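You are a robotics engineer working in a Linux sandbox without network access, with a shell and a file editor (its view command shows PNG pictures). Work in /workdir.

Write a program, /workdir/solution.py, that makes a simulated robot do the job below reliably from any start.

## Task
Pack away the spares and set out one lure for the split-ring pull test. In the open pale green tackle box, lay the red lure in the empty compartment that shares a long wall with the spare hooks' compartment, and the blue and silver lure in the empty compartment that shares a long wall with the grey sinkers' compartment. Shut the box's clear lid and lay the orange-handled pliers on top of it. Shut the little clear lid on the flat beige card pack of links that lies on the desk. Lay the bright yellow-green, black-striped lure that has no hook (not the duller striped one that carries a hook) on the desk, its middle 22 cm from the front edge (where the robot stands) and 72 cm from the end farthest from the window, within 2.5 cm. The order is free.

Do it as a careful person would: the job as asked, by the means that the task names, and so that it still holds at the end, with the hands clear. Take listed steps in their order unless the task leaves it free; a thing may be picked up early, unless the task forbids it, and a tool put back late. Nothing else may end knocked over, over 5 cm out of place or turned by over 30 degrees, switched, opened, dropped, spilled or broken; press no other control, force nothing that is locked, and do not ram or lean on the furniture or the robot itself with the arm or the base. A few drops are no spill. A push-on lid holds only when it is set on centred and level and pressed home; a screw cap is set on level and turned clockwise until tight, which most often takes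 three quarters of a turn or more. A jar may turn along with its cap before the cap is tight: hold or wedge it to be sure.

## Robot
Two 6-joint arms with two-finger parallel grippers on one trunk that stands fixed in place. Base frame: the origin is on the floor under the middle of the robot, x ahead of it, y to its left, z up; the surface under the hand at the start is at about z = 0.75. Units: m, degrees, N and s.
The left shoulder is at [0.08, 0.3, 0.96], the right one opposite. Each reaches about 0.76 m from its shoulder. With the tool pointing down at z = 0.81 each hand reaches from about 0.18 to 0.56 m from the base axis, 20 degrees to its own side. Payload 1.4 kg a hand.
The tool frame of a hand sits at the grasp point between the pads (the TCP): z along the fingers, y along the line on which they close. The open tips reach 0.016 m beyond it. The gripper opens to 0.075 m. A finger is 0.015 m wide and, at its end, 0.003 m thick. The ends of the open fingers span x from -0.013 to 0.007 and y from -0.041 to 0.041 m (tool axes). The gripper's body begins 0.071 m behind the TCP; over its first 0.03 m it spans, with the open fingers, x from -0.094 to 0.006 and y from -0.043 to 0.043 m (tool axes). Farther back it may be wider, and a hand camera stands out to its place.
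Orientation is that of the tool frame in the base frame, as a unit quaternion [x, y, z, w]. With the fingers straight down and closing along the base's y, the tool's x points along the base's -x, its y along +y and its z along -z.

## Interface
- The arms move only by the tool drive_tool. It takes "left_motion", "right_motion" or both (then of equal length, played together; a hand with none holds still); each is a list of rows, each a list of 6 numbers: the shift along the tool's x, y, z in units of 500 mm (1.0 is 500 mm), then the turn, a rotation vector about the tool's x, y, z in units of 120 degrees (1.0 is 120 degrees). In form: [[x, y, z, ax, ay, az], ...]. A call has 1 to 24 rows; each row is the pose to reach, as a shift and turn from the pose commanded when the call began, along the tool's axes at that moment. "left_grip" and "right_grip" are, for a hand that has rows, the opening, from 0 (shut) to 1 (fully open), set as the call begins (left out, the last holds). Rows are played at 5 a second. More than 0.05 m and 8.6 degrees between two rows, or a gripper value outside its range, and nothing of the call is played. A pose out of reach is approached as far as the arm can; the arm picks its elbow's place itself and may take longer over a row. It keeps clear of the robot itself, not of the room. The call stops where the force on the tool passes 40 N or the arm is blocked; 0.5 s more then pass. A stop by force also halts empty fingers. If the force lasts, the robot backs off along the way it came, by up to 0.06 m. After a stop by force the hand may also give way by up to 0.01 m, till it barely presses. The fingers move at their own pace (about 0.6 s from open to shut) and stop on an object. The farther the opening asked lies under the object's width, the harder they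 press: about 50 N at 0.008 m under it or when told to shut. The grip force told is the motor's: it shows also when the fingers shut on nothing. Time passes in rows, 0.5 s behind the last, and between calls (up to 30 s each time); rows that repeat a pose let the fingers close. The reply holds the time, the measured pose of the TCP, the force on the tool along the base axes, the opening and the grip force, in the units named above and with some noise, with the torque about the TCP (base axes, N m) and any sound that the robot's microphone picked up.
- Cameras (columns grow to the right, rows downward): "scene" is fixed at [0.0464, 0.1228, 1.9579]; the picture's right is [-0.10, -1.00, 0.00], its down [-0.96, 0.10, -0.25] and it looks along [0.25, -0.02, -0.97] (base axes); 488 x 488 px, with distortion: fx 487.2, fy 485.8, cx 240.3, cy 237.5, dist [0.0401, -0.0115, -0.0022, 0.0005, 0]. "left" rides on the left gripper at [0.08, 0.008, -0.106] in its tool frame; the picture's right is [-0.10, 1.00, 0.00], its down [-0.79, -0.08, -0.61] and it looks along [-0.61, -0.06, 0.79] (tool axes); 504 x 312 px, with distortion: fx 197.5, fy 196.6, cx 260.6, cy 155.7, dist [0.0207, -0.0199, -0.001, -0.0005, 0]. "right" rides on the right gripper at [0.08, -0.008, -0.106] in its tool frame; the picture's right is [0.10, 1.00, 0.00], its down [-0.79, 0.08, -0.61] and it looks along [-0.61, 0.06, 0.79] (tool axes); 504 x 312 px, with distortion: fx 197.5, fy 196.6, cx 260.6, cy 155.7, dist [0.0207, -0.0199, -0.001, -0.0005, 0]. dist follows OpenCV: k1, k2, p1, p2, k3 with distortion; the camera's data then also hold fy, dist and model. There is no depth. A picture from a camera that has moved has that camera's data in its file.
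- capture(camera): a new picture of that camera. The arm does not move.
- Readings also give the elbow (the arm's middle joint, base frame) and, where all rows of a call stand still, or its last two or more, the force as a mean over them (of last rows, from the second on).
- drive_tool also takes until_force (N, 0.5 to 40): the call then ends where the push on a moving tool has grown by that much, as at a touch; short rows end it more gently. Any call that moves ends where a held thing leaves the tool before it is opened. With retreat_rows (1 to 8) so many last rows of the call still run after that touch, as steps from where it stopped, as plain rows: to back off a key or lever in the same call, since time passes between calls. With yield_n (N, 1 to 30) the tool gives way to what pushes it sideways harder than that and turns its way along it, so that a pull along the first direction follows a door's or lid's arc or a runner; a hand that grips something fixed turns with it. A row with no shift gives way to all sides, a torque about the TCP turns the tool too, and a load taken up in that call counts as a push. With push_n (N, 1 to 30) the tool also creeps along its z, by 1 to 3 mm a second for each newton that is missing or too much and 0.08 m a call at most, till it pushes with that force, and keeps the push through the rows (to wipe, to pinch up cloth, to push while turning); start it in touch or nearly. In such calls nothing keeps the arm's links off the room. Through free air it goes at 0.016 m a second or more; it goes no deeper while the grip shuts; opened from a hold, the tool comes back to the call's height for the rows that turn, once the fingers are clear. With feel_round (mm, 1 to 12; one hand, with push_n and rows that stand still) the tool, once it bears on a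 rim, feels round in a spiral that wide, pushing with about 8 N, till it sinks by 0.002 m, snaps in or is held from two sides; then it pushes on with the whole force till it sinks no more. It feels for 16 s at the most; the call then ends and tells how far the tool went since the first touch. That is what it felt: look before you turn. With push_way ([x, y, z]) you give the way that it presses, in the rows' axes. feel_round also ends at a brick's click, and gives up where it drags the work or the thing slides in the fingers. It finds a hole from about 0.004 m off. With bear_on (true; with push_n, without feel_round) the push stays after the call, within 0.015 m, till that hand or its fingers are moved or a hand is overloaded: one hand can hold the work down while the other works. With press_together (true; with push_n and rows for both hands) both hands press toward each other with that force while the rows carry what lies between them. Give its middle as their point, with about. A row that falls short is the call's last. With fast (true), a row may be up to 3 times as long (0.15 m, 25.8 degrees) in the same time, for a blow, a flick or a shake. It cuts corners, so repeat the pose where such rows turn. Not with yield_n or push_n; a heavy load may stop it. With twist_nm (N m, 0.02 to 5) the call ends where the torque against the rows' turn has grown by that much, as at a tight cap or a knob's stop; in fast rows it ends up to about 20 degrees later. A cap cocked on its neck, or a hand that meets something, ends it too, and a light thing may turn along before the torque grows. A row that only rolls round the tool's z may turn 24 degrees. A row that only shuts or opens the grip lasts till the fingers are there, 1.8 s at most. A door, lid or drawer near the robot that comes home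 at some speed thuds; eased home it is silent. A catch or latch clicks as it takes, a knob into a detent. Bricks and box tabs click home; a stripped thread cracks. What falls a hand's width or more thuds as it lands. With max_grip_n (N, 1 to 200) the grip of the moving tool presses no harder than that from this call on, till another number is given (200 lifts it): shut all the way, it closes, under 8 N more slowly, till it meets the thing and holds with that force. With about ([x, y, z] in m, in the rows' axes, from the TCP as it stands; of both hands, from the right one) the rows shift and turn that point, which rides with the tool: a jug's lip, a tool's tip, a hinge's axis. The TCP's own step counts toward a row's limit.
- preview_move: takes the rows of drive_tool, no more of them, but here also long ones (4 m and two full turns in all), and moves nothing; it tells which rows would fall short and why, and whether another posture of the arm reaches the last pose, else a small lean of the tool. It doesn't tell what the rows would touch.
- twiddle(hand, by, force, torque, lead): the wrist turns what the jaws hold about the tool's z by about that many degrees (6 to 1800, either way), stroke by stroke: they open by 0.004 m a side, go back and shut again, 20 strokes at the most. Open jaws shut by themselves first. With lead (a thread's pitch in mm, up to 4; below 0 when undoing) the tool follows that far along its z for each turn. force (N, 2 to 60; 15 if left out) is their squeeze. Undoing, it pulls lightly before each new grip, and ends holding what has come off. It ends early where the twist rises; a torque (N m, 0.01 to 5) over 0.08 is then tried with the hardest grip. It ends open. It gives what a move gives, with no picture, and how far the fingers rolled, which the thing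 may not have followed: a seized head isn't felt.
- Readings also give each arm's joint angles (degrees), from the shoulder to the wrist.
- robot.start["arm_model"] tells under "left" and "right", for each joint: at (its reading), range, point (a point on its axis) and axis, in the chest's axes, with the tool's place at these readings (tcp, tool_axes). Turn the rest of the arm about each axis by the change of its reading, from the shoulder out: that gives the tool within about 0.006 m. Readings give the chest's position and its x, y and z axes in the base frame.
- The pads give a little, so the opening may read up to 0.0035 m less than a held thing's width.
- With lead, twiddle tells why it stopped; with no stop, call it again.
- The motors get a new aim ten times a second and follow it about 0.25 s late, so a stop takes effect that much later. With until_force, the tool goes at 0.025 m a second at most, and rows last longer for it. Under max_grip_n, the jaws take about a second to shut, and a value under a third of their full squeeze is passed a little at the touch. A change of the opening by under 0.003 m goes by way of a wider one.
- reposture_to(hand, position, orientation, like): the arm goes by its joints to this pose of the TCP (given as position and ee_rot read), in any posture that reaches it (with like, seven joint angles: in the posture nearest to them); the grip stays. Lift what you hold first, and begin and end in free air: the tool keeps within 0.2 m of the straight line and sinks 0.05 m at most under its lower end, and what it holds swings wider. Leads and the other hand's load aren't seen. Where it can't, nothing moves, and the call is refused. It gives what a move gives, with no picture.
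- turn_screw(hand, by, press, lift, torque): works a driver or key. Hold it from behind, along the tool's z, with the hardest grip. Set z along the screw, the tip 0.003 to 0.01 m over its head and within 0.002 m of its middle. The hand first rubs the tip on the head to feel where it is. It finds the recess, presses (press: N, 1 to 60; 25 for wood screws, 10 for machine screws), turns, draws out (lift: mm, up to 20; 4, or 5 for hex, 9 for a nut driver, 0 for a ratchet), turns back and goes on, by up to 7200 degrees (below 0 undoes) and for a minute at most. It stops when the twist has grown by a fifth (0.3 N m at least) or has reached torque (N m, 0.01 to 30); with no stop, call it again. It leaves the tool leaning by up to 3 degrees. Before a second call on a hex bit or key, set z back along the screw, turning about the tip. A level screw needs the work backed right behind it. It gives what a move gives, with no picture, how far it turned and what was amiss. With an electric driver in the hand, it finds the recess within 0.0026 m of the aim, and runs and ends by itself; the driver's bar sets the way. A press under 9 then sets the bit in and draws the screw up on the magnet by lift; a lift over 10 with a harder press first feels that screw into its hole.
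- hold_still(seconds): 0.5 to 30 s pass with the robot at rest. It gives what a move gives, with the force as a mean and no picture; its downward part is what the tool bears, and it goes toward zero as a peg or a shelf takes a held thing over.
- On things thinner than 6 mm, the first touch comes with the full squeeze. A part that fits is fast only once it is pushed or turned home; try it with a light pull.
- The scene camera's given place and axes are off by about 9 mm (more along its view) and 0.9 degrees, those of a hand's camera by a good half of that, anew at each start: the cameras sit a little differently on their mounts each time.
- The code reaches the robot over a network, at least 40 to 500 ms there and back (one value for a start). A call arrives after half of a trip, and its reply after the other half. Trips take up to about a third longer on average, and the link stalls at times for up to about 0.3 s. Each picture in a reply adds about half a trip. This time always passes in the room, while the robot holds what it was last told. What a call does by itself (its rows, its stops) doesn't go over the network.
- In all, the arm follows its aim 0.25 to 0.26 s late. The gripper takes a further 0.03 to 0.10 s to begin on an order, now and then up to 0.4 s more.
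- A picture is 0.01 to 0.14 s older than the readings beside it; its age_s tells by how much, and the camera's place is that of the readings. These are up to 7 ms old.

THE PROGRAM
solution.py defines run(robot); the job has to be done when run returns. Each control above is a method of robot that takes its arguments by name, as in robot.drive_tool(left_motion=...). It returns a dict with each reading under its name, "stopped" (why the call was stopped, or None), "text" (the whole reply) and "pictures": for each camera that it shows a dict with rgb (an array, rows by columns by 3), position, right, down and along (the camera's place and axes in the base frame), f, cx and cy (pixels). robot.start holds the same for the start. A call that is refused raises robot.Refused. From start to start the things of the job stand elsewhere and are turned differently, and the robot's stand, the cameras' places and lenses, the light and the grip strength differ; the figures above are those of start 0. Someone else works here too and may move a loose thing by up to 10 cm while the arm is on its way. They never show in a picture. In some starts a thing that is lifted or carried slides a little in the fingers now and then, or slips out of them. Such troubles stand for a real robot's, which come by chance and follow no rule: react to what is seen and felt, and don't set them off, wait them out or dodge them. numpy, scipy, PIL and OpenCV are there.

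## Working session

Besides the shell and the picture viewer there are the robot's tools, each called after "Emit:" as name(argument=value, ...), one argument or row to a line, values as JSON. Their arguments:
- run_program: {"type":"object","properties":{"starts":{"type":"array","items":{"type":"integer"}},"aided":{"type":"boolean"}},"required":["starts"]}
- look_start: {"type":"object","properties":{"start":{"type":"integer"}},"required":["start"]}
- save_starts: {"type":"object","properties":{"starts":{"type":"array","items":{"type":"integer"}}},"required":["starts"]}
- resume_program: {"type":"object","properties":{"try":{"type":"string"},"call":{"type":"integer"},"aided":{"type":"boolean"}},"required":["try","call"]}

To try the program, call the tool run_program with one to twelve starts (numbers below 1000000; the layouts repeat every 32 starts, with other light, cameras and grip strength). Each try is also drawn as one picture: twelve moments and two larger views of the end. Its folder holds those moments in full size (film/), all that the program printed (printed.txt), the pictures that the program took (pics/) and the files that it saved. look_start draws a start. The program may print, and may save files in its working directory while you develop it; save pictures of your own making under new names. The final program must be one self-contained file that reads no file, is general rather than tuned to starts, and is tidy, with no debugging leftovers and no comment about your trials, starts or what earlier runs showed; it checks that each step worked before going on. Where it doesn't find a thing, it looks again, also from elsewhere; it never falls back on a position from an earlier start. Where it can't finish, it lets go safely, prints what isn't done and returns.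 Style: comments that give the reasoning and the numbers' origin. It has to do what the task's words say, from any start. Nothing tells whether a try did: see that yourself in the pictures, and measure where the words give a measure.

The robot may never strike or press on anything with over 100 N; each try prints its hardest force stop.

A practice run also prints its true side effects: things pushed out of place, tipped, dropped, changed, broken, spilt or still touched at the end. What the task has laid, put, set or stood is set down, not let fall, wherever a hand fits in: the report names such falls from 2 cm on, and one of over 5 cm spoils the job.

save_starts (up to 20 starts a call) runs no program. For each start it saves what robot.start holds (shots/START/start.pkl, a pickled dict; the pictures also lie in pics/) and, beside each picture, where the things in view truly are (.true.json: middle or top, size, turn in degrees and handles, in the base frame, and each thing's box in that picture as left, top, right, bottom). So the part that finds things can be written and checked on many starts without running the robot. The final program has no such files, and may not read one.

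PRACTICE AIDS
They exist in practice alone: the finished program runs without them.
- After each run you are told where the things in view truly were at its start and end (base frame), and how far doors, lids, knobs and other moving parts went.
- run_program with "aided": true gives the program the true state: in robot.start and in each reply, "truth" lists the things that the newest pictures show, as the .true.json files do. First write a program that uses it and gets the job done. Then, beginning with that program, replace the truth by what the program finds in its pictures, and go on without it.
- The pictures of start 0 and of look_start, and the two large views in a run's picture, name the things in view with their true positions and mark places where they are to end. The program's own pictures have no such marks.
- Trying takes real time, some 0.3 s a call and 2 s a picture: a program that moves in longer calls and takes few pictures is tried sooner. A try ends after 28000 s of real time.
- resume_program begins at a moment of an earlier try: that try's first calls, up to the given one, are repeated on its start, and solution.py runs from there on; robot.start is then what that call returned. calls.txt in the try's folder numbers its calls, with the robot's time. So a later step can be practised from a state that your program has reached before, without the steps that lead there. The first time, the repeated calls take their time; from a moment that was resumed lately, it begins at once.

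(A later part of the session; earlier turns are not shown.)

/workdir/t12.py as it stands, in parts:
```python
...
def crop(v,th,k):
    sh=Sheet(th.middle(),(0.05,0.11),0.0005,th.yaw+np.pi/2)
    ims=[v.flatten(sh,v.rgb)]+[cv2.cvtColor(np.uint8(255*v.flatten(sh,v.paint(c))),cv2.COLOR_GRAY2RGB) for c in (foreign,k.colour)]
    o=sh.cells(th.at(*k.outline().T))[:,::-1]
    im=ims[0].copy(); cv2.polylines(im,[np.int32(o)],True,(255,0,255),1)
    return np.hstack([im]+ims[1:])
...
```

Emit:
run_program(
  starts=[62,63,64,65,66,67],
)

```text
start 62: the program ran to its end; ended at 392 s after 126 calls; force stops 0; side effects: none; picture: runs/025_start62/film.png
truly, at the start (base frame, m): red lure middle [0.292, 0.039, 0.756], turned -128.0 degrees; back left tackle box compartment top [0.434, -0.081, 0.753], turned -90.0 degrees; blue lure middle [0.333, -0.29, 0.756], turned 159.0 degrees; back right tackle box compartment top [0.434, -0.179, 0.753], turned -90.0 degrees; tackle box lid middle [0.478, -0.13, 0.858], turned to 95.0 degrees (shut 0.0, open 115.0); link pack lid middle [0.41, 0.297, 0.782], turned to 100.0 degrees (shut 0.0, open 170.0); pliers middle [0.476, 0.072, 0.758], turned -25.0 degrees; tackle box middle [0.399, -0.13, 0.768], turned -90.0 degrees; lime lure middle [0.326, 0.199, 0.756], turned -90.0 degrees; desk front top [0.385, 0.07, 0.75], turned -90.0 degrees; link pack catch middle [0.41, 0.297, 0.801], turned to -0.0 degrees (shut 0.0, open 30.0); small link pack middle [0.4, 0.3, 0.754], turned -90.0 degrees; large sinker middle [0.352, -0.202, 0.765], turned -90.0 degrees; middle sinker middle [0.375, -0.18, 0.764], turned -90.0 degrees; tackle box catch middle [0.476, -0.13, 0.931], turned to -0.0 degrees (shut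 0.0, open 30.0); small sinker middle [0.355, -0.155, 0.762], turned -90.0 degrees
truly, at the end (base frame, m): red lure middle [0.442, -0.083, 0.759], turned -93.0 degrees; back left tackle box compartment top [0.432, -0.081, 0.753], turned -90.0 degrees; blue lure middle [0.441, -0.18, 0.759], turned -89.0 degrees; back right tackle box compartment top [0.432, -0.179, 0.753], turned -90.0 degrees; tackle box lid middle [0.398, -0.13, 0.788], turned to -0.0 degrees (shut 0.0, open 115.0); link pack lid middle [0.442, 0.297, 0.76], turned to -0.0 degrees (shut 0.0, open 170.0); pliers middle [0.387, -0.121, 0.797], turned -85.0 degrees; tackle box middle [0.397, -0.13, 0.768], turned -90.0 degrees; lime lure middle [0.47, 0.168, 0.756], turned 88.0 degrees; desk front top [0.385, 0.07, 0.75], turned -90.0 degrees; laptop charger middle [0.325, 0.89, 0.8], turned -90.0 degrees; small link pack middle [0.406, 0.301, 0.754], turned -92.0 degrees
truly, parts that move: tackle box lid turns from 0 (shut) to 115 (open) degrees: 95 at the start, -0 to 115 on the way, -0 at the end; link pack lid turns from 0 (shut) to 170 (open) degrees: 100 at the start, -0 to 100 on the way, -0 at the end; link pack catch turns from 0 (shut) to 30 (open) degrees: -0 at the start, -0 to -0 on the way, -0 at the end; tackle box catch turns from 0 (shut) to 30 (open) degrees: -0 at the start, -0 to -0 on the way, -0 at the end; scale hook turns from -100 (shut) to 100 (open) degrees: -0.1 at the start, -0.1 to -0.1 on the way, -0.1 at the end; battery lid turns from 0 (shut) to 120 (open) degrees: -0 at the start, -0 to -0 on the way, -0 at the end; scale power button slides from 0 (shut) to 2 (open) mm: -0 at the start, -0 to -0 on the way, -0 at the end; scale zero button slides from 0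 (shut) to 2 (open) mm: -0 at the start, -0 to -0 on the way, -0 at the end

start 63: the program ran to its end; ended at 520 s after 143 calls; force stops 0; side effects: none; picture: runs/025_start63/film.png
truly, at the start (base frame, m): red lure middle [0.36, 0.081, 0.756], turned -131.0 degrees; back left tackle box compartment top [0.432, -0.075, 0.753], turned -9.0 degrees; blue lure middle [0.409, -0.33, 0.756], turned 72.0 degrees; back right tackle box compartment top [0.529, -0.09, 0.753], turned -9.0 degrees; tackle box lid middle [0.487, -0.039, 0.858], turned to 95.0 degrees (shut 0.0, open 115.0); link pack lid middle [0.46, 0.297, 0.782], turned to 100.0 degrees (shut 0.0, open 170.0); pliers middle [0.572, 0.061, 0.758], turned 35.0 degrees; tackle box middle [0.475, -0.117, 0.768], turned -9.0 degrees; lime lure middle [0.406, 0.185, 0.756], turned -90.0 degrees; desk front top [0.435, 0.07, 0.75], turned -90.0 degrees; small link pack middle [0.45, 0.3, 0.754], turned -90.0 degrees; treble hook middle [0.4, -0.143, 0.76], turned 1.0 degrees; large sinker middle [0.539, -0.174, 0.765], turned -9.0 degrees; middle sinker middle [0.521, -0.148, 0.764], turned -9.0 degrees; tackle box catch middle [0.486, -0.041, 0.931], turned to -0.0 degrees (shut 0.0, open 30.0); scale hook middle [0.631, 0.067, 0.757], turned to -0.1 degrees (shut -100.0, open 100.0)
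truly, at the end (base frame, m): red lure middle [0.436, -0.076, 0.759], turned -179.0 degrees; back left tackle box compartment top [0.432, -0.076, 0.753], turned -9.0 degrees; blue lure middle [0.529, -0.084, 0.759], turned -3.0 degrees; back right tackle box compartment top [0.529, -0.091, 0.753], turned -9.0 degrees; tackle box lid middle [0.475, -0.118, 0.788], turned to -0.0 degrees (shut 0.0, open 115.0); link pack lid middle [0.493, 0.297, 0.76], turned to -0.0 degrees (shut 0.0, open 170.0); pliers middle [0.47, -0.123, 0.797], turned 19.0 degrees; tackle box middle [0.475, -0.118, 0.768], turned -9.0 degrees; lime lure middle [0.519, 0.171, 0.756], turned 91.0 degrees; desk front top [0.435, 0.07, 0.75], turned -90.0 degrees
truly, parts that move: tackle box lid turns from 0 (shut) to 115 (open) degrees: 95 at the start, -0 to 95.3 on the way, -0 at the end; link pack lid turns from 0 (shut) to 170 (open) degrees: 100 at the start, -0 to 100 on the way, -0 at the end; tackle box catch turns from 0 (shut) to 30 (open) degrees: -0 at the start, -0 to 4.5 on the way, -0 at the end; scale hook turns from -100 (shut) to 100 (open) degrees: -0.1 at the start, -0.1 to -0.1 on the way, -0.1 at the end; battery lid turns from 0 (shut) to 120 (open) degrees: -0 at the start, -0 to -0 on the way, -0 at the end; scale power button slides from 0 (shut) to 2 (open) mm: -0 at the start, -0 to -0 on the way, -0 at the end; link pack catch turns from 0 (shut) to 30 (open) degrees: -0 at the start, -0 to -0 on the way, -0 at the end; scale ring turns from -100 (shut) to 100 (open) degrees: 15.1 at the start, 15.1 to 15.1 on the way, 15.1 at the end
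Trouble: cannot see the lid in the place expected.
Trouble: cannot see the lid in the place expected.

start 64: the program ran to its end; ended at 425 s after 134 calls; force stops 0; side effects: none; picture: runs/025_start64/film.png
truly, at the start (base frame, m): red lure middle [0.291, 0.016, 0.756], turned 101.0 degrees; back left tackle box compartment top [0.434, -0.131, 0.753], turned -90.0 degrees; blue lure middle [0.345, -0.382, 0.756], turned 65.0 degrees; back right tackle box compartment top [0.434, -0.229, 0.753], turned -90.0 degrees; tackle box lid middle [0.478, -0.18, 0.858], turned to 95.0 degrees (shut 0.0, open 115.0); link pack lid middle [0.41, 0.247, 0.782], turned to 100.0 degrees (shut 0.0, open 170.0); pliers middle [0.432, 0.002, 0.758], turned -172.0 degrees; tackle box middle [0.399, -0.18, 0.768], turned -90.0 degrees; lime lure middle [0.34, 0.137, 0.756], turned -90.0 degrees; desk front top [0.385, 0.02, 0.75], turned -90.0 degrees; link pack catch middle [0.41, 0.247, 0.801], turned to -0.0 degrees (shut 0.0, open 30.0); large sinker middle [0.352, -0.252, 0.765], turned -90.0 degrees; small link pack middle [0.4, 0.25, 0.754], turned -90.0 degrees; middle sinker middle [0.375, -0.23, 0.764], turned -90.0 degrees; tackle box catch middle [0.476, -0.18, 0.931], turned to -0.0 degrees (shut 0.0, open 30.0); small sinker middle [0.355, -0.205, 0.762], turned -90.0 degrees
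truly, at the end (base frame, m): red lure middle [0.44, -0.125, 0.759], turned 93.0 degrees; back left tackle box compartment top [0.434, -0.132, 0.753], turned -89.0 degrees; blue lure middle [0.444, -0.228, 0.759], turned -87.0 degrees; back right tackle box compartment top [0.435, -0.23, 0.753], turned -89.0 degrees; tackle box lid middle [0.4, -0.182, 0.788], turned to -0.0 degrees (shut 0.0, open 115.0); link pack lid middle [0.443, 0.246, 0.76], turned to -0.0 degrees (shut 0.0, open 170.0); pliers middle [0.409, -0.179, 0.797], turned 91.0 degrees; tackle box middle [0.4, -0.182, 0.768], turned -89.0 degrees; lime lure middle [0.468, 0.117, 0.756], turned -88.0 degrees; desk front top [0.385, 0.02, 0.75], turned -90.0 degrees
truly, parts that move: tackle box lid turns from 0 (shut) to 115 (open) degrees: 95 at the start, -0 to 115 on the way, -0 at the end; link pack lid turns from 0 (shut) to 170 (open) degrees: 100 at the start, -0 to 100 on the way, -0 at the end; link pack catch turns from 0 (shut) to 30 (open) degrees: -0 at the start, -0 to 6.7 on the way, -0 at the end; tackle box catch turns from 0 (shut) to 30 (open) degrees: -0 at the start, -0 to -0 on the way, -0 at the end; scale hook turns from -100 (shut) to 100 (open) degrees: -0.1 at the start, -0.1 to -0.1 on the way, -0.1 at the end; lamp shade turns from -35 (shut) to 50 (open) degrees: -0 at the start, -0 to -0 on the way, -0 at the end; battery lid turns from 0 (shut) to 120 (open) degrees: -0 at the start, -0 to -0 on the way, -0 at the end; scale power button slides from 0 (shut) to 2 (open) mm: -0 at the start, -0 to -0 on the way, -0 at the end
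Trouble: the right hand met something on its way down.

start 65: the program ran to its end; ended at 398 s after 128 calls; force stops 0; side effects: none; picture: runs/025_start65/film.png
truly, at the start (base frame, m): red lure middle [0.332, 0.103, 0.756], turned 85.0 degrees; back left tackle box compartment top [0.412, -0.032, 0.753], turned -35.0 degrees; blue lure middle [0.366, -0.297, 0.756], turned -148.0 degrees; back right tackle box compartment top [0.493, -0.088, 0.753], turned -35.0 degrees; tackle box lid middle [0.478, -0.024, 0.858], turned to 95.0 degrees (shut 0.0, open 115.0); link pack lid middle [0.41, 0.347, 0.782], turned to 100.0 degrees (shut 0.0, open 170.0); pliers middle [0.506, 0.164, 0.758], turned -107.0 degrees; tackle box middle [0.432, -0.089, 0.768], turned -35.0 degrees; lime lure middle [0.368, 0.229, 0.756], turned -90.0 degrees; desk front top [0.385, 0.12, 0.75], turned -90.0 degrees; link pack catch middle [0.41, 0.347, 0.801], turned to -0.0 degrees (shut 0.0, open 30.0); small link pack middle [0.4, 0.35, 0.754], turned -90.0 degrees; large sinker middle [0.465, -0.169, 0.765], turned -35.0 degrees; small sinker middle [0.428, -0.139, 0.762], turned -35.0 degrees; middle sinker middle [0.46, -0.137, 0.764], turned -35.0 degrees; treble hook middle [0.388, -0.091, 0.76], turned -55.0 degrees
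truly, at the end (base frame, m): red lure middle [0.417, -0.027, 0.759], turned 144.0 degrees; back left tackle box compartment top [0.414, -0.032, 0.753], turned -35.0 degrees; blue lure middle [0.499, -0.083, 0.759], turned 149.0 degrees; back right tackle box compartment top [0.494, -0.088, 0.753], turned -35.0 degrees; tackle box lid middle [0.434, -0.089, 0.788], turned to -0.0 degrees (shut 0.0, open 115.0); link pack lid middle [0.44, 0.347, 0.76], turned to -0.0 degrees (shut 0.0, open 170.0); pliers middle [0.432, -0.077, 0.797], turned 144.0 degrees; tackle box middle [0.434, -0.089, 0.768], turned -35.0 degrees; lime lure middle [0.473, 0.221, 0.756], turned 95.0 degrees; desk front top [0.385, 0.12, 0.75], turned -90.0 degrees; small link pack middle [0.404, 0.35, 0.754], turned -89.0 degrees; small breakaway link middle [0.434, 0.334, 0.753], turned 31.0 degrees
truly, parts that move: tackle box lid turns from 0 (shut) to 115 (open) degrees: 95 at the start, -0 to 95 on the way, -0 at the end; link pack lid turns from 0 (shut) to 170 (open) degrees: 100 at the start, -0 to 100 on the way, -0 at the end; link pack catch turns from 0 (shut) to 30 (open) degrees: -0 at the start, -0 to -0 on the way, -0 at the end; tackle box catch turns from 0 (shut) to 30 (open) degrees: -0 at the start, -0 to 1.7 on the way, -0 at the end; scale hook turns from -100 (shut) to 100 (open) degrees: -0.1 at the start, -0.1 to -0.1 on the way, -0.1 at the end; battery lid turns from 0 (shut) to 120 (open) degrees: -0 at the start, -0 to -0 on the way, -0 at the end; scale power button slides from 0 (shut) to 2 (open) mm: -0 at the start, -0 to -0 on the way, -0 at the end; scale zero button slides from 0 (shut) to 2 (open) mm: -0 at the start, -0 to -0 on the way, -0 at the end

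start 66: the program ran to its end; ended at 370 s after 125 calls; force stops 0; side effects: none; picture: runs/025_start66/film.png
truly, at the start (base frame, m): red lure middle [0.354, -0.008, 0.756], turned -7.0 degrees; back left tackle box compartment top [0.484, -0.142, 0.753], turned -101.0 degrees; blue lure middle [0.396, -0.447, 0.756], turned 150.0 degrees; back right tackle box compartment top [0.465, -0.238, 0.753], turned -101.0 degrees; tackle box lid middle [0.518, -0.199, 0.858], turned to 95.0 degrees (shut 0.0, open 115.0); link pack lid middle [0.46, 0.247, 0.782], turned to 100.0 degrees (shut 0.0, open 170.0); pliers middle [0.523, 0.043, 0.758], turned -93.0 degrees; tackle box middle [0.44, -0.183, 0.768], turned -101.0 degrees; lime lure middle [0.376, 0.149, 0.756], turned -90.0 degrees; desk front top [0.435, 0.02, 0.75], turned -90.0 degrees; large sinker middle [0.38, -0.244, 0.765], turned -101.0 degrees; middle sinker middle [0.407, -0.227, 0.764], turned -101.0 degrees; small link pack middle [0.45, 0.25, 0.754], turned -90.0 degrees; tackle box catch middle [0.515, -0.198, 0.931], turned to -0.0 degrees (shut 0.0, open 30.0); small sinker middle [0.392, -0.199, 0.762], turned -101.0 degrees; treble hook middle [0.42, -0.143, 0.76], turned -121.0 degrees
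truly, at the end (base frame, m): red lure middle [0.498, -0.137, 0.759], turned 75.0 degrees; back left tackle box compartment top [0.485, -0.141, 0.753], turned -102.0 degrees; blue lure middle [0.47, -0.245, 0.759], turned -97.0 degrees; back right tackle box compartment top [0.466, -0.237, 0.753], turned -102.0 degrees; tackle box lid middle [0.441, -0.183, 0.788], turned to -0.0 degrees (shut 0.0, open 115.0); link pack lid middle [0.493, 0.247, 0.76], turned to -0.0 degrees (shut 0.0, open 170.0); pliers middle [0.437, -0.181, 0.797], turned -103.0 degrees; tackle box middle [0.441, -0.182, 0.768], turned -102.0 degrees; lime lure middle [0.523, 0.122, 0.756], turned -87.0 degrees; desk front top [0.435, 0.02, 0.75], turned -90.0 degrees
truly, parts that move: tackle box lid turns from 0 (shut) to 115 (open) degrees: 95 at the start, -0 to 115 on the way, -0 at the end; link pack lid turns from 0 (shut) to 170 (open) degrees: 100 at the start, -0 to 100 on the way, -0 at the end; tackle box catch turns from 0 (shut) to 30 (open) degrees: -0 at the start, -0 to -0 on the way, -0 at the end; scale hook turns from -100 (shut) to 100 (open) degrees: -0.1 at the start, -0.1 to -0.1 on the way, -0.1 at the end; battery lid turns from 0 (shut) to 120 (open) degrees: -0 at the start, -0 to -0 on the way, -0 at the end; scale power button slides from 0 (shut) to 2 (open) mm: -0 at the start, -0 to -0 on the way, -0 at the end; scale unit button slides from 0 (shut) to 2 (open) mm: -0 at the start, -0 to -0 on the way, -0 at the end; scale zero button slides from 0 (shut) to 2 (open) mm: -0 at the start, -0 to -0 on the way, -0 at the end

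start 67: the program ran to its end; ended at 363 s after 130 calls; force stops 0; side effects: none; picture: runs/025_start67/film.png
truly, at the start (base frame, m): red lure middle [0.358, 0.08, 0.756], turned 128.0 degrees; back left tackle box compartment top [0.483, -0.102, 0.753], turned -111.0 degrees; blue lure middle [0.413, -0.365, 0.756], turned -143.0 degrees; back right tackle box compartment top [0.447, -0.193, 0.753], turned -111.0 degrees; tackle box lid middle [0.508, -0.164, 0.858], turned to 96.6 degrees (shut 0.0, open 115.0); link pack lid middle [0.46, 0.297, 0.782], turned to 100.0 degrees (shut 0.0, open 170.0); pliers middle [0.525, 0.095, 0.758], turned 64.0 degrees; tackle box middle [0.432, -0.135, 0.768], turned -111.0 degrees; lime lure middle [0.399, 0.188, 0.756], turned -90.0 degrees; desk front top [0.435, 0.07, 0.75], turned -90.0 degrees; small link pack middle [0.45, 0.3, 0.754], turned -90.0 degrees; large sinker middle [0.362, -0.184, 0.765], turned -111.0 degrees; tackle box catch middle [0.507, -0.164, 0.931], turned to -0.0 degrees (shut 0.0, open 30.0); middle sinker middle [0.391, -0.172, 0.764], turned -111.0 degrees; small sinker middle [0.382, -0.142, 0.762], turned -111.0 degrees; treble hook middle [0.419, -0.092, 0.76], turned -131.0 degrees
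truly, at the end (base frame, m): red lure middle [0.489, -0.101, 0.759], turned 72.0 degrees; back left tackle box compartment top [0.485, -0.102, 0.753], turned -111.0 degrees; blue lure middle [0.457, -0.197, 0.759], turned -102.0 degrees; back right tackle box compartment top [0.45, -0.194, 0.753], turned -111.0 degrees; tackle box lid middle [0.435, -0.135, 0.788], turned to -0.0 degrees (shut 0.0, open 115.0); link pack lid middle [0.491, 0.297, 0.76], turned to -0.0 degrees (shut 0.0, open 170.0); pliers middle [0.441, -0.135, 0.797], turned 64.0 degrees; tackle box middle [0.435, -0.135, 0.768], turned -111.0 degrees; lime lure middle [0.524, 0.17, 0.756], turned 92.0 degrees; desk front top [0.435, 0.07, 0.75], turned -90.0 degrees
truly, parts that move: tackle box lid turns from 0 (shut) to 115 (open) degrees: 96.6 at the start, -0 to 96.7 on the way, -0 at the end; link pack lid turns from 0 (shut) to 170 (open) degrees: 100 at the start, -0 to 100 on the way, -0 at the end; tackle box catch turns from 0 (shut) to 30 (open) degrees: -0 at the start, -0 to 4.7 on the way, -0 at the end; scale hook turns from -100 (shut) to 100 (open) degrees: -0.1 at the start, -0.1 to -0.1 on the way, -0.1 at the end; battery lid turns from 0 (shut) to 120 (open) degrees: -0 at the start, -0 to -0 on the way, -0 at the end; scale power button slides from 0 (shut) to 2 (open) mm: -0 at the start, -0 to -0 on the way, -0 at the end; scale zero button slides from 0 (shut) to 2 (open) mm: -0 at the start, -0 to -0 on the way, -0 at the end; link pack catch turns from 0 (shut) to 30 (open) degrees: -0 at the start, -0 to -0 on the way, -0 at the end
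```

View /workdir/runs/025_start63/film.png

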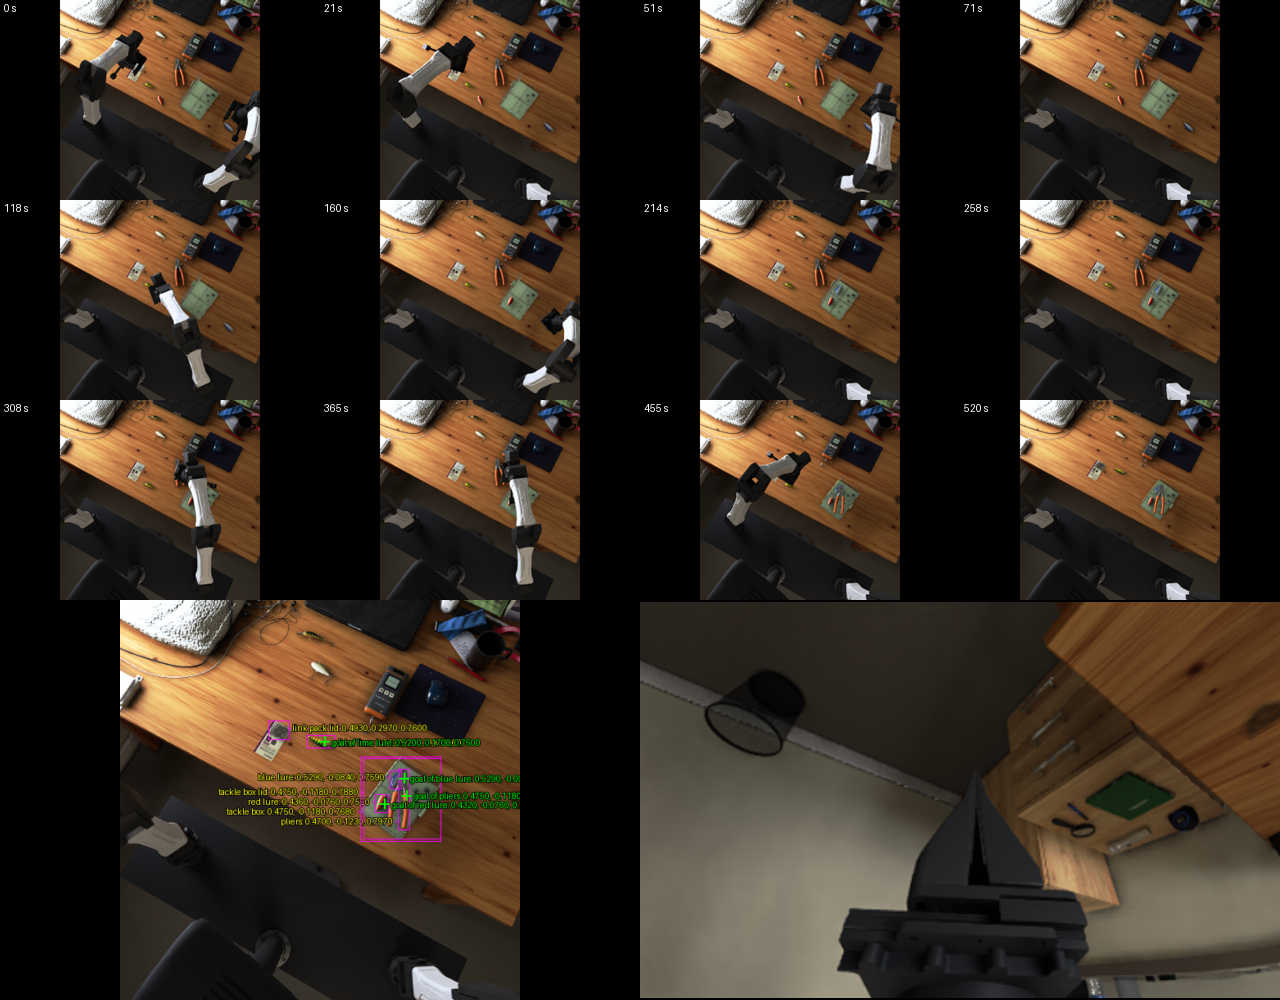

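```bash
cd /workdir && ls runs/025_start63 runs/025_start63/pics | head -120; cut -c1-150 runs/025_start63/calls.txt | sed -n 60,145p
```

```text
runs/025_start63:
calls.txt
film
film.png
pics
printed.txt
solution.py

runs/025_start63/pics:
000_left.json
000_left.png
000_right.json
000_right.png
000_scene.json
000_scene.png
007_scene.json
007_scene.png
009_left.json
009_left.png
012_left.json
012_left.png
015_left.json
015_left.png
018_left.json
018_left.png
022_right.json
022_right.png
025_right.json
025_right.png
028_right.json
028_right.png
031_right.json
031_right.png
034_scene.json
034_scene.png
037_right.json
037_right.png
040_right.json
040_right.png
044_right.json
044_right.png
047_right.json
047_right.png
056_right.json
056_right.png
063_right.json
063_right.png
066_right.json
066_right.png
068_right.json
068_right.png
077_right.json
077_right.png
084_right.json
084_right.png
086_scene.json
086_scene.png
087_scene.json
087_scene.png
092_right.json
092_right.png
096_right.json
096_right.png
097_scene.json
097_scene.png
099_scene.json
099_scene.png
100_scene.json
100_scene.png
101_scene.json
101_scene.png
106_right.json
106_right.png
107_scene.json
107_scene.png
110_scene.json
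110_scene.png
111_scene.json
111_scene.png
112_scene.json
112_scene.png
116_right.json
116_right.png
122_scene.json
122_scene.png
126_left.json
126_left.png
128_left.json
128_left.png
136_left.json
136_left.png
142_left.json
142_left.png
145_left.json
145_left.png
148_left.json
148_left.png
154_left.json
154_left.png
156_left.json
156_left.png
164_left.json
164_left.png
171_left.json
171_left.png
173_scene.json
173_scene.png
60 189.1 s drive_tool
61 190.5 s drive_tool
62 193.3 s drive_tool
63 193.5 s capture
64 200.5 s drive_tool
65 200.7 s capture
66 214.5 s capture
67 230.7 s drive_tool
68 235.5 s drive_tool
69 239.2 s drive_tool
70 239.4 s capture
71 244.2 s drive_tool
72 249.2 s drive_tool
73 249.4 s capture
74 251.0 s capture
75 258.0 s drive_tool
76 258.1 s capture
77 270.4 s capture
78 281.2 s capture
79 297.4 s drive_tool
80 302.6 s drive_tool
81 306.0 s drive_tool
82 306.2 s capture
83 308.2 s capture
84 313.4 s drive_tool
85 317.0 s drive_tool
86 317.2 s capture
87 330.5 s capture
88 340.8 s capture
89 357.8 s drive_tool
90 364.9 s drive_tool
91 365.1 s capture
92 370.1 s drive_tool
93 374.0 s drive_tool
94 375.9 s drive_tool
95 378.6 s drive_tool
96 382.9 s drive_tool
97 383.1 s capture
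98 401.6 s drive_tool
99 405.5 s drive_tool
100 405.7 s capture
101 409.8 s drive_tool
102 410.0 s capture
103 420.0 s drive_tool
104 421.8 s drive_tool
105 424.9 s drive_tool
106 426.2 s drive_tool
107 429.4 s drive_tool
108 434.9 s drive_tool
109 435.2 s capture
110 438.3 s drive_tool
111 440.0 s drive_tool
112 441.7 s drive_tool
113 443.2 s drive_tool
114 446.0 s drive_tool
115 446.2 s capture
116 454.6 s drive_tool
117 454.9 s capture
118 459.5 s drive_tool
119 464.9 s drive_tool
120 465.1 s capture
121 469.7 s drive_tool
122 471.6 s drive_tool
123 474.3 s drive_tool
124 478.8 s drive_tool
125 479.0 s capture
126 482.2 s drive_tool
127 482.5 s capture
128 485.4 s drive_tool
129 486.9 s drive_tool
130 489.8 s drive_tool
131 491.1 s drive_tool
132 493.8 s drive_tool
133 498.4 s drive_tool
134 502.1 s drive_tool
135 502.3 s capture
136 504.8 s drive_tool
137 506.7 s drive_tool
138 508.4 s drive_tool
139 510.2 s drive_tool
140 513.1 s drive_tool
141 513.3 s capture
142 519.8 s drive_tool
143 520.0 s capture
```

```bash
cd /workdir && python - <<'E'
from PIL import Image
import numpy as np
d='runs/025_start63/pics/'
def L(n): return Image.open(d+n+'.png').convert('RGB')
W=Image.new('RGB',(1512,312*2+330))
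for i,n in enumerate(['092_right','096_right','106_right','116_right','084_right']): W.paste(L(n),((i%3)*504,(i//3)*312))
for i,n in enumerate(['087_scene','097_scene','101_scene','107_scene']): W.paste(L(n).crop((150,60,488,390)),(i*340,624))
W.save('v/a.png')
E
```

```text
(no output)
```

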